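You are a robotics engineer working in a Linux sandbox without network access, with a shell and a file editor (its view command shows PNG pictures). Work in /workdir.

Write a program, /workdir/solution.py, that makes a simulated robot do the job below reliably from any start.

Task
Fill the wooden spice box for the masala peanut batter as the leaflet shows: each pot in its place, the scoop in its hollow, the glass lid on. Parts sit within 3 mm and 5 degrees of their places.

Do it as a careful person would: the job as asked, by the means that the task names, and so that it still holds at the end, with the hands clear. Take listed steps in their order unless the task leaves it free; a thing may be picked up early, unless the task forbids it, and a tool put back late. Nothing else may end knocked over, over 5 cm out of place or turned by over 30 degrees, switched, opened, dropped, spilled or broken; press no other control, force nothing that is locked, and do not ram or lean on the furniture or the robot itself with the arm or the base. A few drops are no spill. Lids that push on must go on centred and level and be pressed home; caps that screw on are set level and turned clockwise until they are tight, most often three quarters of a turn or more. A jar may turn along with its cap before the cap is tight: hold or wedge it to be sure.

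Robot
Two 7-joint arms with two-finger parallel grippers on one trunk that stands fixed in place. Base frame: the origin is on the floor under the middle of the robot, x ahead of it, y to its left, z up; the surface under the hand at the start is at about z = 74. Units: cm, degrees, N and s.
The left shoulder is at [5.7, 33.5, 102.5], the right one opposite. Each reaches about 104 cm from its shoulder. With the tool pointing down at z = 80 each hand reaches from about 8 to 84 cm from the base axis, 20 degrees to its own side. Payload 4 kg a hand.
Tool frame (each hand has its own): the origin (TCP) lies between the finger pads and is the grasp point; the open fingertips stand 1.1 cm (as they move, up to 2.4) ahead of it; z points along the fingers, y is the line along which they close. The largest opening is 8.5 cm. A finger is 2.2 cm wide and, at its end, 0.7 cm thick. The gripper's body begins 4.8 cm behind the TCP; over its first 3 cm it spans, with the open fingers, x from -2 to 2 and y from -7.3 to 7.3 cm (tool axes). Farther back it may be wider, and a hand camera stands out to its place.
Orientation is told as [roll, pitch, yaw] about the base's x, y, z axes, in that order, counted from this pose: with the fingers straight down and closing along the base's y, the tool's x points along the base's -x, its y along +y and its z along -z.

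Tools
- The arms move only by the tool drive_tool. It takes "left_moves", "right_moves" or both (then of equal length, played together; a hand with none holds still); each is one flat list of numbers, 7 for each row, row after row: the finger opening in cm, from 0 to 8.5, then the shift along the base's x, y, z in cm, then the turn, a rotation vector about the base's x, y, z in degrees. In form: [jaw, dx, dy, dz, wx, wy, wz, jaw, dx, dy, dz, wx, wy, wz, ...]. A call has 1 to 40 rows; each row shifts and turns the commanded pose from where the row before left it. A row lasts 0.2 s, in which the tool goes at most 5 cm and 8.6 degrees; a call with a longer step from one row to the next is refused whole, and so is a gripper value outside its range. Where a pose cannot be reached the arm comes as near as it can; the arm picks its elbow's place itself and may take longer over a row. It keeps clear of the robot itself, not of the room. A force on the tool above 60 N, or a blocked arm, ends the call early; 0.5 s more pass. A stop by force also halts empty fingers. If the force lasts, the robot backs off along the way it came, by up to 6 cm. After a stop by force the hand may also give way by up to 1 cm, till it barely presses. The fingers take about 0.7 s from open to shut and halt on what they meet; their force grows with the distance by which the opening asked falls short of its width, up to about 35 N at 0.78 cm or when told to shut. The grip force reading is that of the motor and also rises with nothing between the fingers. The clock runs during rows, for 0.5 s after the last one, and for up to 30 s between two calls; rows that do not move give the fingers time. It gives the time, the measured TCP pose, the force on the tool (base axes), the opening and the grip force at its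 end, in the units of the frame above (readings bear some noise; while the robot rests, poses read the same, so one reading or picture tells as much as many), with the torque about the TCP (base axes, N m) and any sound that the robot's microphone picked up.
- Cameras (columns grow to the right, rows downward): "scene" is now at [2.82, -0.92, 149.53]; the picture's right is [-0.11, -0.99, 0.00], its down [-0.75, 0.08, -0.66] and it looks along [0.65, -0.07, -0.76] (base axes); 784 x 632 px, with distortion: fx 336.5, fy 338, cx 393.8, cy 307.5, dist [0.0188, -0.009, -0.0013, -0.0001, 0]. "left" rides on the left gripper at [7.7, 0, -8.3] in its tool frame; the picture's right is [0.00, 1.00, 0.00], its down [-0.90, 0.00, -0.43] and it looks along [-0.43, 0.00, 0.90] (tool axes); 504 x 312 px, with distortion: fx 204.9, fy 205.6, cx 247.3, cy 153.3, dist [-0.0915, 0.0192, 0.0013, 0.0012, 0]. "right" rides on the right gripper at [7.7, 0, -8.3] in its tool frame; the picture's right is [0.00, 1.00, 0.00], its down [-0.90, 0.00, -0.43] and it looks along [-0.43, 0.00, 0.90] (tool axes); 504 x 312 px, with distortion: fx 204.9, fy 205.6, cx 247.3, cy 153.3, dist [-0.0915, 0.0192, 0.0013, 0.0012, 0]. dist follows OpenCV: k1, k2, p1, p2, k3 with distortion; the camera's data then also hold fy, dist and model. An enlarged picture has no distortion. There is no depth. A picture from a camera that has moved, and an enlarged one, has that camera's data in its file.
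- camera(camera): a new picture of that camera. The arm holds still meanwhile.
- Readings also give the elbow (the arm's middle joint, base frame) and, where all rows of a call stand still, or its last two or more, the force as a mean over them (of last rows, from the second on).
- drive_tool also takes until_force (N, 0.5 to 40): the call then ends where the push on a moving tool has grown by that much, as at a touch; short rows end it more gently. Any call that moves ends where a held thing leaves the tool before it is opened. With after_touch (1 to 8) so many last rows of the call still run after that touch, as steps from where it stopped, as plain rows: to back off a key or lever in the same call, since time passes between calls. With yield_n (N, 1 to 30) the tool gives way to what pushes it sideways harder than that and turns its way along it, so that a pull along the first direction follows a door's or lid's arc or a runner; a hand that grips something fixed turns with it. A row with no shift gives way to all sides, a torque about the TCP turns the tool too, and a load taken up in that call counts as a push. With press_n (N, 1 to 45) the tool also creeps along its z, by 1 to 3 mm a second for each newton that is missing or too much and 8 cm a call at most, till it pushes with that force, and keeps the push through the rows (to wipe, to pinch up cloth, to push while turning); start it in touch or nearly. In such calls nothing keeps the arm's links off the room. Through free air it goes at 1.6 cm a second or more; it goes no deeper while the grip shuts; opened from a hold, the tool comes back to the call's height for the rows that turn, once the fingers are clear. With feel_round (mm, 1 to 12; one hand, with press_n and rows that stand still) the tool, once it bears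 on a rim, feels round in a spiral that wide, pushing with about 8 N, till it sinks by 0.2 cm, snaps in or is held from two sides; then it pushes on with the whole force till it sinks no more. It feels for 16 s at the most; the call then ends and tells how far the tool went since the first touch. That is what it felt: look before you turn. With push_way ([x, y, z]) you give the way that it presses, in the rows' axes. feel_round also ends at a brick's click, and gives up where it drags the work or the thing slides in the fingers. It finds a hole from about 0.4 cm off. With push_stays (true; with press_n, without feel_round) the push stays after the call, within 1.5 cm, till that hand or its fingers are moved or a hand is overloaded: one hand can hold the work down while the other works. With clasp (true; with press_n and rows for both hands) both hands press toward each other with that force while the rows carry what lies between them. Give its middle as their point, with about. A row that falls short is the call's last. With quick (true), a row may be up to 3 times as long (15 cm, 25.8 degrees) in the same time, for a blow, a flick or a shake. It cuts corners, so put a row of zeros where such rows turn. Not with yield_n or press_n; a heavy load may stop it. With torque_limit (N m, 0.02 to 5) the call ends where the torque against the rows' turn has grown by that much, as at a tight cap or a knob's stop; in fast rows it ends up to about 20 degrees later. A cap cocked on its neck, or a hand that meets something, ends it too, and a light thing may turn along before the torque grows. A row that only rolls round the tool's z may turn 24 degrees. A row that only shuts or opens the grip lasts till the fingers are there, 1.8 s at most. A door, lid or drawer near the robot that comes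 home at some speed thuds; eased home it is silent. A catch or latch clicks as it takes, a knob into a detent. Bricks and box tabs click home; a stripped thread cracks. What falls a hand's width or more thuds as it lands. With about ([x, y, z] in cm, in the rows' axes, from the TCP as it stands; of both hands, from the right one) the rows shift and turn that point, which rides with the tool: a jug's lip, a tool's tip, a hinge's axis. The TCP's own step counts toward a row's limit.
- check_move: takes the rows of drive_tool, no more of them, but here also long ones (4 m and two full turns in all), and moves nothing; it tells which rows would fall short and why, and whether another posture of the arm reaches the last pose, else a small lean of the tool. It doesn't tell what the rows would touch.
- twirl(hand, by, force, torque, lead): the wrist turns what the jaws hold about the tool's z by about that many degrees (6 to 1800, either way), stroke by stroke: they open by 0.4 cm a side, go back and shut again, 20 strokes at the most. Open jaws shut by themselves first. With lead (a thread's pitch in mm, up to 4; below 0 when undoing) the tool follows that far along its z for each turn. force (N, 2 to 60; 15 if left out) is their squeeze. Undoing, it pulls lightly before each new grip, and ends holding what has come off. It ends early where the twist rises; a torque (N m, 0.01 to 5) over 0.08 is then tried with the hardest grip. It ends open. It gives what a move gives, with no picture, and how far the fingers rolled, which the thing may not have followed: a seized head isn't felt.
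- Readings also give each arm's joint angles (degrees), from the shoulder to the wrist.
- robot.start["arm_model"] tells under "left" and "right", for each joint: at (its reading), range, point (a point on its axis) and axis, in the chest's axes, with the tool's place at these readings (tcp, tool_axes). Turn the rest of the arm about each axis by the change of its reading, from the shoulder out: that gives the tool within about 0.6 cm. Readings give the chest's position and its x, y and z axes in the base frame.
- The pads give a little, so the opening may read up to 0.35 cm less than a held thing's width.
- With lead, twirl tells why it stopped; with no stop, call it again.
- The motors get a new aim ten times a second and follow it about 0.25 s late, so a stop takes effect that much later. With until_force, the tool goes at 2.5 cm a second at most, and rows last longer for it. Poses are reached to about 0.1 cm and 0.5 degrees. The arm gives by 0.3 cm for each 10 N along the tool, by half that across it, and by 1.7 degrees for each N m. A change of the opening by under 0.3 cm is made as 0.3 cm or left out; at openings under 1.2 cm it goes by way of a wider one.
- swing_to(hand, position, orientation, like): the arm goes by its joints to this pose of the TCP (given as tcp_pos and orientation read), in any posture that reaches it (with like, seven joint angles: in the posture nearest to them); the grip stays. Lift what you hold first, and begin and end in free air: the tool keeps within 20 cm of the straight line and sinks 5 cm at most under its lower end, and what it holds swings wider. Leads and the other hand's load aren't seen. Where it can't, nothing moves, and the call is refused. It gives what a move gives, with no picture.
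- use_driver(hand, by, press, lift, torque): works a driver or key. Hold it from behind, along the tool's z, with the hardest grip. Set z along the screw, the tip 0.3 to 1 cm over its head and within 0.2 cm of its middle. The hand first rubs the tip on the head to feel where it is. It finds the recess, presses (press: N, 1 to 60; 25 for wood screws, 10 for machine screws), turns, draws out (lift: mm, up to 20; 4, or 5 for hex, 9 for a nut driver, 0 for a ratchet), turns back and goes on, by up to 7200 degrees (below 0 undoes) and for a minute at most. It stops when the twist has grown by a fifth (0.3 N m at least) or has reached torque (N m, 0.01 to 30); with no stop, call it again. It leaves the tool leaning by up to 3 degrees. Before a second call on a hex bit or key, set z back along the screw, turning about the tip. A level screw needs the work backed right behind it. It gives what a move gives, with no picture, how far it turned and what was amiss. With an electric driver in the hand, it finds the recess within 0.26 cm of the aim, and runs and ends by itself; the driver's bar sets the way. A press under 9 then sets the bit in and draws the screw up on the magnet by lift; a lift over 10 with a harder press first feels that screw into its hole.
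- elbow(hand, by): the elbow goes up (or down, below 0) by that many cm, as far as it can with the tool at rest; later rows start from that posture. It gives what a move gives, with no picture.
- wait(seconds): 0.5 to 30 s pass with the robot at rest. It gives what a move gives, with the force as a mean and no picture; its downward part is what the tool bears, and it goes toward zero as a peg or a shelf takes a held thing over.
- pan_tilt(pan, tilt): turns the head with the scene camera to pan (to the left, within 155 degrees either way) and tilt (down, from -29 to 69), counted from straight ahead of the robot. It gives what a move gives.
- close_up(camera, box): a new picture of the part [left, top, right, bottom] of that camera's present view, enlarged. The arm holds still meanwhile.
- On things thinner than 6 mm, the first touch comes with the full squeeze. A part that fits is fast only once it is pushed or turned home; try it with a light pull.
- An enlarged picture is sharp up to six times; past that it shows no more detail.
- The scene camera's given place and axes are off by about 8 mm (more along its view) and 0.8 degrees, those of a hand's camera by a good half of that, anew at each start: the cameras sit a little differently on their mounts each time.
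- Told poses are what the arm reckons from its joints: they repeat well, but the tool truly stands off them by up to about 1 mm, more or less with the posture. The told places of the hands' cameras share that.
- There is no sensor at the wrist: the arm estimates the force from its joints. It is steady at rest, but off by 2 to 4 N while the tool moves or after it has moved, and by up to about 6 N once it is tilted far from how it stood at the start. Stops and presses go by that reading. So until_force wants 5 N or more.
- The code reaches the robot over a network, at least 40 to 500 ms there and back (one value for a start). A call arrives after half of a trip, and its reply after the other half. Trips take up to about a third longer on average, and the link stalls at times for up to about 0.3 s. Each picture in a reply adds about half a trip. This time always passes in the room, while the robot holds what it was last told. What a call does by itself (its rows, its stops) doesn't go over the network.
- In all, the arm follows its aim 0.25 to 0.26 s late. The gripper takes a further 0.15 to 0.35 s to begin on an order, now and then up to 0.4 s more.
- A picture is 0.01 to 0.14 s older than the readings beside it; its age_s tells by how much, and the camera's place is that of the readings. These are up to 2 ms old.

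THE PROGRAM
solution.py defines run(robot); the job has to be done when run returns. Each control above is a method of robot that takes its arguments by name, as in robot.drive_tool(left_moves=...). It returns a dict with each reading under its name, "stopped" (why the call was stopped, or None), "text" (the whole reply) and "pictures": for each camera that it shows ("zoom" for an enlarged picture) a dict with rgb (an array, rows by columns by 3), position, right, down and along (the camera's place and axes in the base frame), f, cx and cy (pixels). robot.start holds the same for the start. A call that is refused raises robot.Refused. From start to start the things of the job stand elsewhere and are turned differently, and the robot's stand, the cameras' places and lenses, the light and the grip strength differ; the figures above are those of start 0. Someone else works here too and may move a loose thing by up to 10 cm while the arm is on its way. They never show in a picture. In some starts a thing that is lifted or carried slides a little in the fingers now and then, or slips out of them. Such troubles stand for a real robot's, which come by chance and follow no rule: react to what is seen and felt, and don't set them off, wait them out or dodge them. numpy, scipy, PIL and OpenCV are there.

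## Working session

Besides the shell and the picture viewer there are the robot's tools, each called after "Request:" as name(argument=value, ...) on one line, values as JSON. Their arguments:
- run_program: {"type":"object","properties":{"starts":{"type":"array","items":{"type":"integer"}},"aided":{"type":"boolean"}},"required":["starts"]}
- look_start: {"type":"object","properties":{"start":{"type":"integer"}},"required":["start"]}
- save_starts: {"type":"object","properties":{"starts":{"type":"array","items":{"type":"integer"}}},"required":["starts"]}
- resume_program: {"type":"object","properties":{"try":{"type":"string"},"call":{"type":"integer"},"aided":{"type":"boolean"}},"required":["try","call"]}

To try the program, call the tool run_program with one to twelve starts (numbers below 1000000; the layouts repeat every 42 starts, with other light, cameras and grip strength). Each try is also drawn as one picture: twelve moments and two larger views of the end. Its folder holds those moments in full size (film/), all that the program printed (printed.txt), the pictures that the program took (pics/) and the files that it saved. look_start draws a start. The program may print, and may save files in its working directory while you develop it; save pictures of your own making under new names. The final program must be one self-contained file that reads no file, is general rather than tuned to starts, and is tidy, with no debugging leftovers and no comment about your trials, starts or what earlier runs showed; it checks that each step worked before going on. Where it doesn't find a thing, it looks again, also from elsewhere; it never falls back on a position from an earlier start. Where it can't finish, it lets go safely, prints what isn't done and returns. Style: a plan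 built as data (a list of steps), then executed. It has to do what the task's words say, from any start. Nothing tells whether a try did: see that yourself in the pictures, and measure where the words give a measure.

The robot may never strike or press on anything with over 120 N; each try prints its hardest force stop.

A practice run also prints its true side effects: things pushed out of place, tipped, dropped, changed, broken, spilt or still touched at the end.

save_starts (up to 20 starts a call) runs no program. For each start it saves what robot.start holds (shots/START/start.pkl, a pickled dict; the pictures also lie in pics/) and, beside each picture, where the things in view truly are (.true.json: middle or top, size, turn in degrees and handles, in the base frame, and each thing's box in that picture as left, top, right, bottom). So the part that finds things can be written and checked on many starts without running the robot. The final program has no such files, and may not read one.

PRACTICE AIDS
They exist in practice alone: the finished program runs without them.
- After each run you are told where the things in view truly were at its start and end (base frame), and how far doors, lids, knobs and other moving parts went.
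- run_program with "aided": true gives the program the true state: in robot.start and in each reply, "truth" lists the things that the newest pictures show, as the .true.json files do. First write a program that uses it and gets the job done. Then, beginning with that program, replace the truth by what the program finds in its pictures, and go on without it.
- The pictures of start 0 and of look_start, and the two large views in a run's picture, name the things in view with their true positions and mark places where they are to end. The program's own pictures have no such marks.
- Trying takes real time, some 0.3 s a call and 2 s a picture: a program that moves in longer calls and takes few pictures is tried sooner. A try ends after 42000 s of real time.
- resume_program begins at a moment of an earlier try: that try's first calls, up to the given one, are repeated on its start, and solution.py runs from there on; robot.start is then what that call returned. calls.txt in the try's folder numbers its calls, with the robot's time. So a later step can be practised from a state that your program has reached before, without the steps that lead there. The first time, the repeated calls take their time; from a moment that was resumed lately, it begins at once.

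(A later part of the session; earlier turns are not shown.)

```bash
cd /workdir; ls; ls dev dev/src runs | head -100; wc -l dev/src/* dev/*.py; cat dev/src/10_head.py dev/src/20_geom.py
```

```text
dev
pics
runs
shots
solution.py
start0
dev:
D.pkl
base.py
c1.py
lib.py
m1.py
m2.py
m3.py
meas.py
mont.py
proto.py
src
t1.py
t2.py
t3.py

dev/src:
10_head.py
20_geom.py
30_view.py
40_models.py
60_arm.py
70_grasp.py

runs:
002_start1
004_start0
005_start0
006_start8
007_start0
007_start1
007_start10
007_start3
007_start4
007_start9
   49 dev/src/10_head.py
  137 dev/src/20_geom.py
  152 dev/src/30_view.py
   57 dev/src/40_models.py
  157 dev/src/60_arm.py
   78 dev/src/70_grasp.py
   52 dev/base.py
   18 dev/c1.py
   33 dev/lib.py
   16 dev/m1.py
   76 dev/m2.py
   36 dev/m3.py
   10 dev/meas.py
   11 dev/mont.py
  102 dev/proto.py
   14 dev/t1.py
   13 dev/t2.py
    5 dev/t3.py
 1016 total
"""Fill the spice box as its leaflet shows: nine pots row by row, the scoop, the lid.

The scene camera finds the things roughly. The hand cameras, calibrated on the box, then
measure each part before it is taken, in the hand before it is set down, and in its place.
Units are cm, degrees and N; a pose is a 4 x 4 matrix in the robot's base frame.
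"""
import itertools
from collections import namedtuple

import cv2
import numpy as np
from scipy.ndimage import gaussian_filter1d
from scipy.optimize import least_squares
from scipy.spatial.transform import Rotation

# ---------------------------------------------------------------- the plan

# stage is the leaflet's step; a cell is (row, column) with 1 = far or left, -1 = near or right.
Step = namedtuple("Step", "stage kind name cell")
PLAN = [
    Step(2, "pot", "red", (1, 1)),
    Step(2, "pot", "white", (1, 0)),
    Step(2, "pot", "green", (1, -1)),
    Step(3, "pot", "blue", (0, 1)),
    Step(3, "pot", "yellow", (0, 0)),
    Step(3, "pot", "black", (0, -1)),
    Step(4, "pot", "pink", (-1, 1)),
    Step(4, "pot", "purple", (-1, 0)),
    Step(4, "pot", "orange", (-1, -1)),
    Step(5, "scoop", "scoop", None),
    Step(6, "lid", "lid", None),
]

# ---------------------------------------------------------------- the parts' sizes

# Every part's frame has its origin in the middle of its underside, with z up.
TABLE_Z = 74.0
TRAY_FLOOR = 0.8
# Box: x points from the scoop's hollow to the far row.
BOX_HALF, BOX_TOP = (12.3, 10.5), 3.2
BLOCK_HALF, LEDGE = (11.6, 9.8), 2.0
CELL_MIDDLE, CELL_PITCH, CELL_HALF, CELL_FLOOR = 1.8, 6.8, 2.5, 0.6
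HOLLOW_MIDDLE, HOLLOW_HALF, HOLLOW_FLOOR = -9.6, (1.43, 5.63), 2.6
POT_HALF, POT_HEIGHT, POT_ROUND, POT_MOUTH = 2.4, 5.0, 0.2, 1.85
# Scoop: x points from the bowl to the handle's end.
SCOOP_HALF, BOWL_AT, BOWL_RADIUS, BOWL_HEIGHT, HANDLE_HEIGHT = 5.2, -4.0, 1.2, 1.6, 1.0
# Lid: x runs along its long side, as on the box.
LID_RIM, LID_WALL, KNOB_TOP, KNOB_RADIUS = 4.3, 0.55, 6.5, 1.2

# ---------------------------------------------------------------- geometry

Block = namedtuple("Block", "pose half")
CORNERS = np.array(list(itertools.product((-1.0, 1.0), repeat=3)))
FINGERS_DOWN = np.diag([1.0, -1.0, -1.0])


def frame(origin=(0, 0, 0), axes=np.eye(3)):
    pose = np.eye(4)
    pose[:3, :3], pose[:3, 3] = axes, origin
    return pose


def upright(x=0.0, y=0.0, z=0.0, yaw=0.0):
    return frame((x, y, z), Rotation.from_euler("z", yaw, degrees=True).as_matrix())


def nudge(six):
    """The small motion that a shift and a rotation vector describe."""
    return frame(six[:3], Rotation.from_rotvec(six[3:], degrees=True).as_matrix())


def apply(pose, points):
    return np.asarray(points, float) @ pose[:3, :3].T + pose[:3, 3]


def inverse(pose):
    return np.linalg.inv(pose)


def raised(pose, by):
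    return upright(z=by) @ pose


def yaw_of(pose):
    return np.degrees(np.arctan2(pose[1, 0], pose[0, 0]))


def lean_of(pose):
    return np.degrees(np.arccos(np.clip(pose[2, 2], -1, 1)))


def wrap(angle, period=360.0):
    return (angle + period / 2) % period - period / 2


def unit(vectors):
    return vectors / (np.linalg.norm(vectors, axis=-1, keepdims=True) + 1e-12)


def apart(one, other):
    """The level distance between two poses."""
    return np.hypot(*(one[:2, 3] - other[:2, 3]))


def tool_axes(heading, tilt, roll=0.0):
    """Fingers down and leaning by tilt toward heading, with the camera on that side."""
    return Rotation.from_euler("ZYX", [heading, -tilt, roll], degrees=True).as_matrix() @ FINGERS_DOWN


def tool_angles(pose):
    heading, pitch, roll = Rotation.from_matrix(pose[:3, :3] @ FINGERS_DOWN).as_euler("ZYX", degrees=True)
    return np.array([heading, -pitch, roll])


def block(pose, low, high):
    low, high = np.array(low, float), np.array(high, float)
    return Block(pose @ frame((low + high) / 2), np.abs(high - low) / 2)


def hidden(eye, points, blocks, margin=0.0):
    """Which points the blocks hide from the eye."""
    covered = np.zeros(len(points), bool)
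    for pose, half in blocks:
        start = (eye - pose[:3, 3]) @ pose[:3, :3]
        way = (points - eye) @ pose[:3, :3]
        way = np.where(np.abs(way) < 1e-9, 1e-9, way)
        one, other = (-half - margin - start) / way, (half + margin - start) / way
        enter, leave = np.minimum(one, other).max(1), np.maximum(one, other).min(1)
        covered |= (enter < leave) & (enter < 1) & (leave > 0)
    return covered


def gap(points, blocks):
    """The least distance from the points to the blocks; below zero inside one."""
    least = 99.0
    for pose, half in blocks:
        out = np.abs((points - pose[:3, 3]) @ pose[:3, :3]) - half
        least = min(least, (np.linalg.norm(np.maximum(out, 0), axis=1) + np.minimum(out.max(1), 0)).min())
    return least


def fingertip(jaw):
    """How far the fingertips stand ahead of the TCP: their linkage swings on an arc."""
    return np.sqrt(5.75 ** 2 - (jaw / 2 - 0.55) ** 2) - 3.3


def gripper_blocks(tool, jaw):
    tip, side = fingertip(jaw), jaw / 2
    blocks = [block(tool, (-4, -4.5, -16), (4, 4.5, -6.6))]
    for s in (-1, 1):
        blocks += [block(tool, (-1.1, s * side, tip - 3.75), (1.1, s * (side + 0.75), tip)),
                   block(tool, (-0.8, s * side, tip - 4.2), (0.8, s * (side + 1.4), tip - 1.5)),
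                   block(tool, (-1.6, s * side, -6), (1.6, s * (side + 3.05), tip - 4.1)),
                   block(tool, (-2, 0, -7.8), (2, s * max(side + 3.05, 6.5), -6))]
    return blocks


def gripper_points(jaw):
    """Points on the gripper's outline, in the tool frame."""
    grid = np.array(list(itertools.product((-1, -0.5, 0, 0.5, 1), (-1, 0, 1), (-1, -0.5, 0, 0.5, 1))))
    return np.vstack([apply(pose, grid * half) for pose, half in gripper_blocks(np.eye(4), jaw)])


def part_blocks(name, pose):
    if name == "box":
        return [block(pose, (-BOX_HALF[0], -BOX_HALF[1], 0), (*BOX_HALF, BOX_TOP))]
    if name == "scoop":
        return [block(pose, (-SCOOP_HALF, -BOWL_RADIUS, 0), (BOWL_AT + BOWL_RADIUS, BOWL_RADIUS, BOWL_HEIGHT)),
                block(pose, (BOWL_AT, -0.7, 0), (SCOOP_HALF, 0.7, HANDLE_HEIGHT))]
    if name == "lid":
        x, y = BOX_HALF
        return [block(pose, (-KNOB_RADIUS, -KNOB_RADIUS, LID_RIM), (KNOB_RADIUS, KNOB_RADIUS, KNOB_TOP))] + [
            wall for s in (-1, 1) for wall in (block(pose, (s * x, -y, 0), (s * (x - LID_WALL), y, LID_RIM)),
                                               block(pose, (-x, s * y, 0), (x, s * (y - LID_WALL), LID_RIM)))]
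    return [block(pose, (-POT_HALF, -POT_HALF, 0), (POT_HALF, POT_HALF, POT_HEIGHT))]


def seat(step):
    """Where a step's part belongs, in the box's frame."""
    if step.kind == "pot":
        return upright(CELL_MIDDLE + step.cell[0] * CELL_PITCH, step.cell[1] * CELL_PITCH, CELL_FLOOR)
    if step.kind == "scoop":
        return upright(HOLLOW_MIDDLE, 0, HOLLOW_FLOOR, -90)
    return upright(z=LEDGE)
```

```bash
cd /workdir; cat dev/src/30_view.py dev/src/40_models.py
```

```text
# ---------------------------------------------------------------- pictures and edge fitting

class View:
    """A picture with its camera. mount corrects the told pose; cover is what blocks the sight."""

    def __init__(self, picture, mount=np.eye(4), cover=()):
        axes = np.stack([picture["right"], picture["down"], picture["along"]], 1)
        self.told = frame(picture["position"], axes)
        self.pose = self.told @ mount
        self.focal = np.array([picture["f"], picture.get("fy", picture["f"])])
        self.centre = np.array([picture["cx"], picture["cy"]]) - 0.5
        self.dist = np.array(picture.get("dist", np.zeros(5)), float)
        self.rgb = picture["rgb"].astype(np.float32)
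        self.size = np.array(self.rgb.shape[1::-1])
        self.cover = list(cover)

    @property
    def eye(self):
        return self.pose[:3, 3]

    def project(self, points, pose=None):
        pose = self.pose if pose is None else pose
        local = (np.asarray(points, float) - pose[:3, 3]) @ pose[:3, :3]
        depth = np.maximum(local[..., 2], 0.5)
        x, y = local[..., 0] / depth, local[..., 1] / depth
        k1, k2, p1, p2, _ = self.dist
        r2 = np.minimum(x * x + y * y, 4.0)
        radial = 1 + k1 * r2 + k2 * r2 * r2
        bent = np.stack([x * radial + 2 * p1 * x * y + p2 * (r2 + 2 * x * x),
                         y * radial + p1 * (r2 + 2 * y * y) + 2 * p2 * x * y], -1)
        return bent * self.focal + self.centre

    def scale(self, points):
        """Pixels per cm at the points."""
        return self.focal[0] / np.maximum((points - self.eye) @ self.pose[:3, 2], 0.5)

    def inside(self, pixels, margin=1.0):
        return ((pixels >= margin) & (pixels <= self.size - 1 - margin)).all(-1)

    def sees(self, points, blocks=(), margin=0.1):
        return self.inside(self.project(points)) & ~hidden(self.eye, points, self.cover + list(blocks), margin)

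    def sample(self, pixels, image=None):
        image = self.rgb if image is None else image
        flat = pixels.reshape(-1, pixels.shape[-2], 2).astype(np.float32)
        values = cv2.remap(image, flat, None, cv2.INTER_LINEAR, borderMode=cv2.BORDER_REPLICATE)
        return values.reshape(pixels.shape[:-1] + image.shape[2:])


# Short straight pieces of a part's outline, in its frame: their ends, a direction that leads
# out of the surface they bound, the radius by which the outline is rounded, and a sort.
Edges = namedtuple("Edges", "ends out radius sort")
Matches = namedtuple("Matches", "view points pixels normals scale tried")


def pieces(start, end, out, sort, radius=0.0, length=2.0, trim=0.25):
    start, end = np.array(start, float), np.array(end, float)
    span = np.linalg.norm(end - start)
    cuts = np.linspace(trim / span, 1 - trim / span, max(1, round(span / length)) + 1)
    return [((start + a * (end - start), start + b * (end - start)), out, radius, sort)
            for a, b in zip(cuts, cuts[1:])]


def rectangle(middle, half, z, sort, inward=False, **options):
    found = []
    for sx, sy in ((1, 0), (0, 1), (-1, 0), (0, -1)):
        centre = np.array([middle[0] + sx * half[0], middle[1] + sy * half[1], z])
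        along = np.array([-sy * half[0], sx * half[1], 0])
        found += pieces(centre - along, centre + along, np.array([sx, sy, 0]) * (-1 if inward else 1), sort, **options)
    return found


def edges_of(listed):
    return Edges(*(np.array(column) for column in zip(*listed)))


def match_edges(view, pose, model, reach, blocks=()):
    """Look across each visible piece of the model's outline for the edge in the picture."""
    edges = model.edges(apply(inverse(pose), view.eye))
    ends = apply(pose, edges.ends)
    middle = ends.mean(1)
    keep = view.sees(ends[:, 0], blocks) & view.sees(ends[:, 1], blocks) & view.sees(middle, blocks)
    if not keep.any():
        return Matches(view, *(np.zeros((0, n)) for n in (3, 2, 2)), np.zeros(0), 0)
    edges, ends, middle = Edges(*(column[keep] for column in edges)), ends[keep], middle[keep]
    pixels, centre, scale = view.project(ends), view.project(middle), view.scale(middle)
    normal = unit(pixels[:, 1] - pixels[:, 0])[:, ::-1] * (1, -1)
    outward = view.project(middle + 0.1 * edges.out @ pose[:3, :3].T) - centre
    normal *= np.where((normal * outward).sum(1) < 0, -1, 1)[:, None]
    blur = max(0.8 / np.median(scale), reach / 10)
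    step = blur / 3
    count = int(np.ceil(reach / step)) + 8
    offsets = np.arange(-count, count + 1) * step
    line = pixels[:, :1] + np.linspace(0, 1, 10)[:, None] * (pixels[:, 1:] - pixels[:, :1])
    across = ((offsets + edges.radius[:, None]) * scale[:, None])[..., None] * normal[:, None]
    colours = view.sample(line[:, :, None] + across[:, None]).mean(1)
    strength = model.strength(colours, edges.sort)
    peak = (strength[:, 1:-1] > strength[:, :-2]) & (strength[:, 1:-1] >= strength[:, 2:]) & (strength[:, 1:-1] > 1)
    near = np.exp(-0.5 * (offsets[1:-1] / reach) ** 2) * (np.abs(offsets[1:-1]) <= reach)
    merit = strength[:, 1:-1] * peak * near
    rows, best = np.arange(len(merit)), merit.argmax(1) + 1
    before, at, after = (strength[rows, best + k] for k in (-1, 0, 1))
    shift = offsets[best] + step * np.clip(0.5 * (after - before) / (2 * at - before - after + 1e-9), -0.5, 0.5)
    found = merit.max(1) > 0
    return Matches(view, edges.ends.mean(1)[found], (centre + (shift * scale)[:, None] * normal)[found],
                   normal[found], scale[found], len(found))


def slope(profiles):
    """The change across an edge, along the second axis of the sampled profiles."""
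    return gaussian_filter1d(profiles, 3, axis=1, order=1) * 7.5


def misfit(matches, pose, camera=None):
    seen = matches.view.project(apply(pose, matches.points), camera)
    return ((seen - matches.pixels) * matches.normals).sum(1) / matches.scale


Fit = namedtuple("Fit", "pose mount support count")
FLAT = (3, 3, 0.002, 0.002, 0.002, 20)


def fit(views, model, pose, freedom=FLAT, reaches=(0.5, 0.25, 0.12), blocks=(), mount_freedom=None):
    """Move the pose, and if it is free the camera on its mount, until the outline lies on the edges.

    freedom says how far each of the pose's three shifts and turns may be off. support is the
    share of the visible outline that has an edge within half a millimetre or a pixel.
    """
    spread = np.array(list(freedom) + list(mount_freedom or ()), float)
    cameras = [view.pose for view in views]
    x = np.zeros(len(spread))

    def unpack(x):
        return pose @ nudge(x[:6] * spread[:6]), nudge(x[6:] * spread[6:]) if mount_freedom else np.eye(4)

    def errors(x):
        moved, mount = unpack(x)
        return np.concatenate([misfit(m, moved, camera @ mount) for m, camera in zip(matches, cameras)])

    def residuals(x):
        error = errors(x) / (reach / 3)
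        return np.concatenate([np.sign(error) * np.sqrt(np.log1p(error ** 2)), x])

    for reach in reaches:
        matches = [match_edges(view, unpack(x)[0], model, reach, blocks) for view in views]
        x = least_squares(residuals, x, method="lm", max_nfev=200).x
        for view, camera in zip(views, cameras):
            view.pose = camera @ unpack(x)[1]
    close = np.abs(errors(x)) < np.maximum(0.05, 1 / np.concatenate([m.scale for m in matches]))
    return Fit(*unpack(x), close.sum() / max(1, sum(m.tried for m in matches)), int(close.sum()))


# ---------------------------------------------------------------- the parts' outlines

def redness(colours):
    return (colours[..., 0] - colours[..., 1]) / (colours[..., 0] + colours[..., 1] + 10)


class BoxOutline:
    """The rims of the cells and the hollow, which are darker inside, and the box's outer edges."""

    def __init__(self):
        listed = rectangle((HOLLOW_MIDDLE, 0), HOLLOW_HALF, BOX_TOP, "rim", inward=True)
        for row, column in itertools.product((-1, 0, 1), repeat=2):
            middle = (CELL_MIDDLE + row * CELL_PITCH, column * CELL_PITCH)
            listed += rectangle(middle, (CELL_HALF, CELL_HALF), BOX_TOP, "rim", inward=True, length=2.5)
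        listed += rectangle((0, 0), BLOCK_HALF, BOX_TOP, "block", length=3.0)
        listed += rectangle((0, 0), BOX_HALF, LEDGE, "ledge", length=3.0)
        self.all = edges_of(listed)

    def edges(self, eye):
        middle = self.all.ends.mean(1)
        beyond = ((middle - eye) * self.all.out).sum(1) / (eye[2] - middle[:, 2])
        keep = ((self.all.sort == "rim") | (self.all.sort == "block") & (beyond > 0.75)
                | (self.all.sort == "ledge") & (beyond > 0) & (beyond < 0.45))
        return Edges(*(column[keep] for column in self.all))

    @staticmethod
    def strength(colours, sort):
        wood = redness(colours)
        rim = -slope(np.log(colours[..., 0] + 20)) / 0.05 * (wood.min(1) > 0.04)[:, None]
        outer = -slope(wood) / 0.03 * ((wood[:, 0] > 0.06) & (wood[:, -1] < 0.03))[:, None]
        return np.where((sort == "rim")[:, None], rim, outer)


class PotOutline:
    """The silhouette of a cube with rounded edges."""

    def edges(self, eye):
        half = np.array([POT_HALF, POT_HALF, POT_HEIGHT / 2]) - POT_ROUND
        middle = np.array([0, 0, POT_HEIGHT / 2])
        listed = []
        for a, b in itertools.combinations(np.vstack([np.eye(3), -np.eye(3)]), 2):
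            centre = middle + (a + b) * half
            facing = [(eye - centre) @ normal > POT_ROUND for normal in (a, b)]
            if a @ b == 0 and facing[0] != facing[1]:
                along = np.cross(a, b)
                sort = "foot" if (a + b)[2] < 0 else "side"
                listed += pieces(centre - along * half, centre + along * half, b if facing[0] else a, sort,
                                 radius=POT_ROUND, length=1.0, trim=0.15)
        return edges_of(listed)

    def strength(self, colours, sort):
        return np.linalg.norm(slope(np.log(colours + 20)), axis=2) / 0.08


BOX = BoxOutline()
```

```bash
cd /workdir; cat dev/src/60_arm.py dev/src/70_grasp.py
```

```text
# ---------------------------------------------------------------- the arms

CAMERA_AT, CAMERA_ALONG = np.array([7.7, 0, -8.3]), np.array([-0.43, 0, 0.903])
ELBOW_UP = [-30, 10, 0, 100, 0, 65, 0]
TRAVEL_Z = 87.0


class Trouble(Exception):
    """A part of a step did not work."""


class Arm:
    """One arm. pose is what it last read, aim what it was last commanded as far as that is known."""

    def __init__(self, robot, side):
        self.robot, self.side, self.reading = robot, side, robot.start
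        self.sign = 1 if side == "left" else -1
        model = robot.start["arm_model"][side]
        chest = frame(robot.start["chest position"], np.array(robot.start["chest axes"]).T)
        shoulder, elbow, wrist = (np.array(model["point"][i]) for i in (1, 3, 5))
        self.shoulder = apply(chest, shoulder)
        self.links = [np.linalg.norm(v) for v in (elbow - shoulder, wrist - elbow, model["tcp"] - wrist)]
        self.rest = frame((42, 54 * self.sign, 104), tool_axes(25 * self.sign, 5))
        self.lens = View(robot.start["pictures"][side])
        self.camera = inverse(self.pose) @ self.lens.told
        self.mount = np.eye(4)
        self.calibrated = False
        self.aim, self.jaw = self.pose, 8.5

    @property
    def pose(self):
        turn = Rotation.from_euler("xyz", self.reading[self.side + "_orientation"], degrees=True)
        return frame(self.reading[self.side + "_tcp_pos"], turn.as_matrix() @ np.diag([-1.0, 1.0, -1.0]))

    @property
    def width(self):
        return self.reading[self.side + "_gripper_width"]

    def strain(self, pose):
        """How awkward a pose is with the elbow up: 0 is easy, 1 or more is out of bounds."""
        upper, fore, hand = self.links
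        span = pose[:3, 3] - hand * pose[:3, 2] - self.shoulder
        length = np.linalg.norm(span)
        if not 30 < length < upper + fore - 0.5:
            return 9.0
        line, level = span / length, unit(np.cross((0, 0, 1), span))
        foot = (upper ** 2 - fore ** 2 + length ** 2) / (2 * length)
        forearm = unit(span - foot * line - np.sqrt(upper ** 2 - foot ** 2) * np.cross(line, level))
        hinge = unit(np.cross(forearm, pose[:3, 2]))
        bend, twist, spin = np.degrees(np.arccos(np.clip(
            [forearm @ pose[:3, 2], hinge @ level, -hinge @ pose[:3, 1]], -1, 1)))
        return max(0.0, 1 - (upper + fore - 1.5 - length) / 5, 1 - (bend - 14) / 20, 1 - (110 - bend) / 20,
                   1 - (115 - twist) / 45, 1 - (155 - spin) / 50)

    def state_of(self, pose):
        """Place and angles, with the heading counted so that the wrist never turns through its stop."""
        angles = tool_angles(pose)
        way = pose[:3, 3] - self.shoulder
        ahead = np.degrees(np.arctan2(way[1], way[0]))
        angles[0] = ahead + wrap(angles[0] - ahead)
        return np.concatenate([pose[:3, 3], angles])

    def path(self, poses, stride, turn, start=None, eased=True):
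        """Poses a row apart that lead through the given ones."""
        path, state = [], self.state_of(self.aim if start is None else start)
        for goal in map(self.state_of, poses):
            change = goal - state
            rows = max(np.linalg.norm(change[:3]) / stride, np.linalg.norm(change[3:]) / turn, 0.01)
            rates = np.ones(int(np.ceil(rows)))
            if eased and rows > 1:
                rates = np.concatenate([[0.4], rates, [0.4]])
            for share in np.cumsum(rates) / rates.sum():
                between = state + share * change
                path.append(frame(between[:3], tool_axes(*between[3:])))
            state = goal
        return path

    def moves(self, path):
        rows = [[self.jaw, *(b[:3, 3] - a[:3, 3]),
                 *Rotation.from_matrix(b[:3, :3] @ a[:3, :3].T).as_rotvec(degrees=True)]
                for a, b in zip([self.aim] + path, path)]
        return {self.side + "_moves": [float(number) for row in rows for number in row]}

    def drive(self, path, **options):
        """Follow the path a row for each pose; returns why that was stopped, or None."""
        for first in range(0, len(path), 40):
            part = path[first:first + 40]
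            self.reading = self.robot.drive_tool(**self.moves(part), **options)
            left = inverse(part[-1]) @ self.pose
            six = np.concatenate([left[:3, 3], Rotation.from_matrix(left[:3, :3]).as_rotvec(degrees=True)])
            if self.reading["stopped"]:
                self.aim = self.pose
                return self.reading["stopped"]
            # Small leftovers are mostly the joints' play, which differs from move to move.
            small = np.linalg.norm(six[:3]) < 0.35 and np.linalg.norm(six[3:]) < 1.3
            self.aim = part[-1] @ nudge(six * (0.3 if small else 1))
        return None

    def move(self, *poses, stride=4.0):
        """Go through free air."""
        stopped = self.drive(self.path(poses, stride, 8.0) + [poses[-1]])
        if stopped or np.linalg.norm(self.pose[:3, 3] - poses[-1][:3, 3]) > 0.8:
            raise Trouble(f"the {self.side} arm did not get where it was sent ({stopped})")

    def feel(self, pose, force=8.0, stride=0.4):
        """Go on to the pose until something is touched; says whether it was."""
        return bool(self.drive(self.path([pose], stride, 4.0, eased=False), until_force=force))

    def set_jaw(self, jaw):
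        self.jaw = float(np.clip(jaw, 0, 8.5))
        self.drive([self.aim] * 3)

    def can_follow(self, poses):
        reply = self.robot.check_move(**self.moves(self.path(poses, 60.0, 45.0, eased=False)))
        return "fall short" not in reply["text"]

    def go_to_rest(self):
        """Get out of the way of the other arm and of the scene camera."""
        if np.linalg.norm(self.pose[:3, 3] - self.rest[:3, 3]) < 1:
            return
        if self.pose[2, 3] < TRAVEL_Z:
            self.drive(self.path([raised(self.aim, TRAVEL_Z - self.aim[2, 3])], 3.0, 8.0))
        if self.pose[2, 3] < 95:
            way = self.pose[:2, 3] - self.shoulder[:2]
            nearer = self.shoulder[:2] + unit(way) * min(np.linalg.norm(way), 54)
            heading = np.degrees(np.arctan2(way[1], way[0]))
            self.drive(self.path([frame((*nearer, 97), tool_axes(heading, 10))], 4.0, 8.0))
        turn = Rotation.from_matrix(self.rest[:3, :3] @ np.diag([-1.0, 1.0, -1.0]))
        self.reading = self.robot.swing_to(hand=self.side, position=self.rest[:3, 3].tolist(),
                                           orientation=turn.as_euler("xyz", degrees=True).tolist(),
                                           like=ELBOW_UP)
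        self.aim = self.pose

    def aimed(self, target, distance, heading, tilt):
        """The tool's pose at which the hand camera looks at the target from that far."""
        axes = tool_axes(heading, tilt)
        return frame(target - axes @ (CAMERA_AT + distance * CAMERA_ALONG), axes)

    def look(self, around=None):
        """A picture from the hand camera, enlarged on the given points if there are any."""
        if around is None:
            picture = self.robot.camera(camera=self.side)["pictures"][self.side]
        else:
            pixels = self.lens.project(around, self.pose @ self.camera @ self.mount)
            picture = enlarged(self.robot, self.side, pixels, self.lens.size)
        return View(picture, self.mount, gripper_blocks(self.pose, self.width))


def enlarged(robot, camera, pixels, size):
    """A close-up that holds the given pixels."""
    low, high = pixels.min(0), pixels.max(0)
    half = size / 2 * np.clip(((high - low) / size).max(), 0.2, 1.0)
    middle = np.clip((low + high) / 2, half, size - half)
    box = np.concatenate([middle - half, middle + half]).round().astype(int).tolist()
    return robot.close_up(camera=camera, box=box)["pictures"]["zoom"]


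# ---------------------------------------------------------------- choosing a grasp

# width: what the fingers close on; jaws: openings to come in with, the best first;
# turns: the turns about z that leave the part as it was; lift: how high it is carried.
Kind = namedtuple("Kind", "width jaws turns lift")
KINDS = {
    "pot": Kind(2 * POT_HALF, (7.2, 6.6, 6.1, 5.6), (0, 90, 180, 270), 7.4),
    "scoop": Kind(1.2, (3.4, 2.8, 2.2), (0,), 8.0),
    "lid": Kind(2 * KNOB_RADIUS, (5.5, 4.0), (0, 180), 7.4),
}
HOVER = 7.0
STAND_OFF = 6.0
Grasp = namedtuple("Grasp", "cost arm hold jaw turn")


def holds(kind):
    """The tool poses, in the part's frame, at which it can be held."""
    headings, tilts, lowest, middle = {
        "pot": (range(0, 360, 90), range(0, 51, 5), POT_HEIGHT - 2.05, (0, 0, POT_HEIGHT - 0.8)),
        "scoop": ((0, 180), range(0, 36, 5), 0.2, (-0.4, 0, 0.7)),
        "lid": (range(0, 360, 15), range(5, 36, 5), LID_RIM + 0.3, (0, 0, KNOB_TOP - 0.6)),
    }[kind]
    for heading, tilt in itertools.product(headings, tilts):
        axes = tool_axes(heading, tilt)
        tip_height = lowest + 1.1 * abs(axes[2, 0])
        to_tip = (tip_height - middle[2]) / axes[2, 2]
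        yield frame(middle + (to_tip - fingertip(KINDS[kind].width)) * axes[:, 2], axes)


def carried(kind, part):
    """The part's pose at the height at which it passes over everything else."""
    return raised(part, TABLE_Z + KINDS[kind].lift - part[2, 3])


def stood_off(tool):
    """A pose back from the given one, from which the camera sees past the held part."""
    return frame(tool[:3, 3] - STAND_OFF * unit(tool[:3, 0] * (1, 1, 0)), tool[:3, :3])


def route(kind, hold, part, goal):
    """The tool's poses from over the part to its goal."""
    over_goal = carried(kind, goal) @ hold
    return [raised(part @ hold, HOVER), part @ hold, carried(kind, part) @ hold,
            stood_off(over_goal), over_goal, goal @ hold]


def best_jaw(kind, tool, others):
    """The opening that leaves the most room on both sides of the fingers, and that room."""
    others = [b for b in others if np.linalg.norm(b.pose[:3, 3] - tool[:3, 3]) < 16 + b.half.max()]
    choices = []
    for jaw in KINDS[kind].jaws:
        room = min(gap(apply(tool, gripper_points(jaw)), others), (jaw - KINDS[kind].width) / 2)
        choices.append((round(room, 1), jaw))
    return max(choices)


def grasps(arms, kind, part, goal, others):
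    """The ways in which one arm can take the part to the goal, the easiest first."""
    found = []
    for hold in holds(kind):
        room = None
        for arm in arms:
            taking = max(arm.strain(part @ hold), arm.strain(raised(part @ hold, HOVER)))
            for turn in KINDS[kind].turns if taking < 1 else ():
                poses = route(kind, hold, part, goal @ upright(yaw=turn))
                putting = max(arm.strain(pose) for pose in poses[3:])
                if putting >= 1:
                    continue
                between = max(arm.strain(pose) for pose in arm.path(poses[3:4], 12, 35, poses[2], eased=False))
                room, jaw = best_jaw(kind, part @ hold, others) if room is None else (room, jaw)
                if between < 1.3 and room >= 0.15:
                    swing = abs(arm.state_of(poses[3])[3] - arm.state_of(poses[2])[3])
                    cost = (taking ** 2 + putting ** 2 + 0.5 * between ** 2 + 2.5 * max(0, 0.9 - room) ** 2
                            + ((tool_angles(hold)[1] - 18) / 40) ** 2 + swing / 900)
                    found.append(Grasp(cost, arm, hold, jaw, turn))
    return sorted(found, key=lambda grasp: grasp.cost)
```

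```bash
cd /workdir; cat dev/proto.py dev/lib.py dev/mont.py; nproc; free -g
```

```text
# ---- prototype job on truth
LOG=[]
class Rec:
    def __init__(s,robot): s.r=robot; s.start=robot.start; s.Refused=robot.Refused; s.truth={}; s.tag=''; s.extra={}; s.last=robot.start; s.note(robot.start)
    def note(s,rep):
        for t in rep.get('truth',[]):
            n=t['name']; k=n.split()[0] if n.endswith('pot') else (n.replace(' ','_') if 'tray' in n else n.split()[-1])
            s.truth[k]=t
        if 'left_tcp_pos' in rep: s.last=rep
        for c,p in rep.get('pictures',{}).items():
            q=dict(p); q['rgb']=cv2.imencode('.png',p['rgb'])[1]
            LOG.append(dict(tag=s.tag,cam=c,pic=q,truth=dict(s.truth),reading={k:v for k,v in s.last.items() if k not in('pictures','truth','text','arm_model')},**s.extra))
    def inhand(s,h):
        n=s.extra.get('name')
        if not n or n not in s.truth: return ''
        t=s.truth[n]; r=s.last
        tool=frame(r[h+'_tcp_pos'],Rotation.from_euler('xyz',r[h+'_orientation'],degrees=True).as_matrix()@np.diag([-1.,1,-1]))
        return 'T',t['centre'],t['yaw'],t['tilt'],'in',apply(inverse(tool),t['centre']).round(1).tolist()
    def pose(s,k):
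        t=s.truth[k]; return upright(t['centre'][0],t['centre'][1],t['foot_top_z'][0],t['yaw']+(90 if k in('box','lid') else 0))
    def __getattr__(s,n):
        def f(**kw):
            rep=getattr(s.r,n)(**kw); s.note(rep)
            if n in('drive_tool','swing_to'):
                h=kw.get('hand') or ('left' if 'left_moves' in kw else 'right')
                extra=[l for l in rep['text'].split('\n') if not l.startswith(('clock','left_','right_','chest','head')) and 'joints allow' not in l]
                print('   ',n[:5],h[0],len(kw.get(h+'_moves',[]))//7,rep['clock'],rep[h+'_tcp_pos'],rep[h+'_orientation'],'w',rep[h+'_gripper_width'],rep[h+'_gripper_force'],'F',rep[h+'_force'],'J',[round(x) for x in rep[h+'_joint angles']],(rep['stopped'] or '')[:60],[e for e in extra if not e.startswith('stopped in')] or '',s.inhand(h))
            return rep
        return f
def show(p): return np.round([*p[:3,3],yaw_of(p),lean_of(p)],2).tolist()
def calibration_poses(arm,box):
    middle=apply(box,(0,0,BOX_TOP)); way=middle-arm.shoulder; ahead=np.degrees(np.arctan2(way[1],way[0])); poses=[]
    for turn,tilt in ((-55,35),(0,25),(55,35)):
        options=[]
        for less,lean,back in itertools.product((1,.8,.6),range(10,46,5),range(-4,15,2)):
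            pose=arm.aimed(middle-back*unit(way*(1,1,0)),27,ahead+turn*less,lean)
            options.append((2*arm.strain(pose)**2+(1-less)*2+abs(lean-tilt)/30+abs(back-3)/12,len(options),pose))
        poses.append(min(options)[2])
    return poses
def run(robot):
    import pickle,traceback
    rec=Rec(robot)
    try: job(rec)
    except Exception: traceback.print_exc(file=__import__('sys').stdout)
    pickle.dump(LOG,open('log.pkl','wb'))
def job(robot):
    arms=[Arm(robot,'left'),Arm(robot,'right')]
    def tag(t,arm=None,**kw): robot.tag=t; robot.extra=dict(side=arm and arm.side,mount=arm and arm.mount,**kw)
    for a in arms: a.go_to_rest()
    tag('scene'); sc=View(robot.camera(camera='scene')['pictures']['scene'])
    for y in(-45,-5,35):
        tag('scenez'); enlarged(robot,'scene',sc.project(np.array([(x,y+d,z) for x in(46,88) for d in(-27,27) for z in(74,80)])),sc.size)
    box=robot.pose('box')
    for a in arms:
        V=[]
        for p in calibration_poses(a,box):
            a.move(p); tag('cal',a); V.append(a.look())
        f=fit(V,BOX,box,freedom=(3,3,.05,.002,.002,20),reaches=(.9,.6,.4,.25,.12),mount_freedom=(.4,)*6)
        a.mount=f.mount; box=f.pose
        print('cal',a.side,show(box),show(robot.pose('box')),f.mount[:3,3].round(2),Rotation.from_matrix(f.mount[:3,:3]).as_rotvec(degrees=True).round(2),round(f.support,2),f.count)
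        if a is arms[0]: a.go_to_rest()
    done=[]
    for st in PLAN:
      for attempt in range(3):
        part=robot.pose(st.name); K=KINDS[st.kind]
        others=[b for n in robot.truth if n!=st.name and 'tray' not in n for b in part_blocks(n,robot.pose(n))]
        G=grasps(arms,st.kind,part,box@seat(st),others)
        if not G: print('no grasp',st.name); break
        g=G[0]; a=g.arm
        for o in arms:
            if o is not a: o.go_to_rest()
        R=route(st.kind,g.hold,part,box@seat(st)@upright(yaw=g.turn))
        print('==',st.name,a.side,round(g.cost,2),tool_angles(R[1]).round(),tool_angles(R[-1]).round(),g.jaw,a.can_follow(R),[round(float(a.strain(p)),2) for p in R])
        a.jaw=g.jaw; a.move(R[0]); tag('hover',a,name=st.name); v=a.look()
        now=robot.pose(st.name)
        if apart(now,part)>.3: print('MOVED',show(part),show(now)); continue
        if st.kind=='scoop': a.look(apply(part,CORNERS*(6,6,2.5)+(0,0,2.5)))
        a.move(raised(R[1],2.8))
        t=a.feel(R[1]); tag('open',a,name=st.name); a.look()
        now=robot.pose(st.name)
        if apart(now,part)>.3 or t: print('MOVED/TOUCH',show(part),show(now),t); a.move(R[0]); continue
        a.set_jaw(max(0,K.width-1.0)); hold=inverse(part)@a.pose
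        tag('shut',a,name=st.name,hold=hold)
        a.move(R[2],stride=2.); tag('lifted',a,name=st.name,hold=hold); a.look()
        a.move(R[3],stride=3.); tag('standoff',a,name=st.name,hold=hold); v=a.look()
        if st.kind!='lid': a.look(apply(a.pose@inverse(hold),CORNERS*((6.5,2.5,1) if st.kind=='scoop' else (3.4,3.4,2.5))+(0,0,1 if st.kind=='scoop' else 2.5)))
        tr=robot.truth[st.name]; print('held',show(a.pose@inverse(hold)),tr['centre'],tr['yaw'],tr['tilt'],tr['foot_top_z'])
        blocks=[b for n in done for b in part_blocks(n,robot.pose(n))]+part_blocks(st.name,a.pose@inverse(hold))
        f=fit([v],BOX,box,freedom=(1,1,.1,.1,.1,3),reaches=(.4,.25,.12),blocks=blocks)
        print('box',show(f.pose),round(f.support,2),f.count,show(robot.pose('box')))
        if f.count>12: box=upright(*f.pose[:3,3],yaw_of(f.pose))
        goal=box@seat(st)@upright(yaw=g.turn)@hold
        depth={'pot':2.6,'scoop':0.6,'lid':3.6}[st.kind]
        a.move(carried(st.kind,goal@inverse(hold))@hold,raised(goal,depth+.6),stride=2.5)
        tag('over',a,name=st.name,hold=hold); a.look()
        t=a.feel(raised(goal,-.5),stride=.3); print('touch',t,(a.pose[:3,3]-goal[:3,3]).round(2))
        a.set_jaw(K.width+.7 if st.kind!='scoop' else a.width+.6)
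        a.move(raised(a.pose,HOVER),stride=2.); a.set_jaw(7.5); tag('placed',a,name=st.name); a.look()
        tr=robot.truth[st.name]; print('placed',show(box@seat(st)),tr['centre'],tr['yaw'],tr['tilt'],tr['foot_top_z'])
        done.append(st.name); break
    for a in arms: a.go_to_rest()
    tag('end'); enlarged(robot,'scene',sc.project(apply(box,CORNERS*(15,15,4)+(0,0,4))),sc.size)
import glob,sys,pickle,json,cv2,numpy as np
sys.path.insert(0,'/workdir/dev')
from mont import mont
for f in sorted(glob.glob('/workdir/dev/src/[1-8]*.py')): exec(compile(open(f).read(),f,'exec'))
def truth_pose(t):
    n=t['name']; yaw=t['yaw']+(90 if ('box' in n or 'lid' in n) else 0)
    return upright(t['centre'][0],t['centre'][1],t['foot_top_z'][0],yaw)
def short(n):
    return n.split()[0] if n.endswith('pot') else (n.replace(' ','_') if 'tray' in n else n.split()[-1])
def start_of(s):
    d=pickle.load(open(f'/workdir/shots/{s}/start.pkl','rb')); T={}
    for c in ('scene','left','right'):
        for t in json.load(open(f'/workdir/shots/{s}/pics/000_{c}.true.json'))['things']: T[short(t['name'])]=truth_pose(t)
    return d,T
def draw_blocks(img,view,blocks,col=(0,255,0),k=1):
    for pose,half in blocks:
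        P=apply(pose,CORNERS*half)
        for i,j in itertools.combinations(range(8),2):
            if np.abs(CORNERS[i]-CORNERS[j]).sum()==2:
                uv=(view.project(np.linspace(P[i],P[j],6))+.5)*k-.5
                cv2.polylines(img,[(uv*16).round().astype(np.int32)],False,col,1,cv2.LINE_AA,4)
def log_of(run):
    L=pickle.load(open(f'/workdir/runs/{run}/log.pkl','rb'))
    return L
def tool_of(e):
    r=e['reading']; h=e['side']
    return frame(r[h+'_tcp_pos'],Rotation.from_euler('xyz',r[h+'_orientation'],degrees=True).as_matrix()@np.diag([-1.,1,-1]))
def view_of(e):
    p=dict(e['pic']); p['rgb']=cv2.imdecode(p['rgb'],1)
    if e.get('side'): return View(p,e['mount'],gripper_blocks(tool_of(e),e['reading'][e['side']+'_gripper_width']))
    return View(p)
def bgr(v): return np.clip(v.rgb,0,255).astype(np.uint8)[...,::-1].copy()
def truths(e): return {k:truth_pose(t) for k,t in e['truth'].items()}
import cv2,numpy as np,sys
def mont(ims,out,cols=3,names=None):
    h=max(i.shape[0] for i in ims); w=max(i.shape[1] for i in ims)
    o=np.zeros((h*((len(ims)+cols-1)//cols),w*cols,3),np.uint8)
    for i,m in enumerate(ims):
        m=m.copy()
        if names: cv2.putText(m,names[i],(3,12),0,0.45,(255,0,255),1)
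        o[i//cols*h:i//cols*h+m.shape[0],i%cols*w:i%cols*w+m.shape[1]]=m
    cv2.imwrite(out,o)
if __name__=='__main__':
    mont([cv2.imread(f) for f in sys.argv[3:]],sys.argv[1],int(sys.argv[2]),[f.split('/')[-1] for f in sys.argv[3:]])
2
               total        used        free      shared  buff/cache   available
Mem:               3           0           3           0           0           3
Swap:              0           0           0
```

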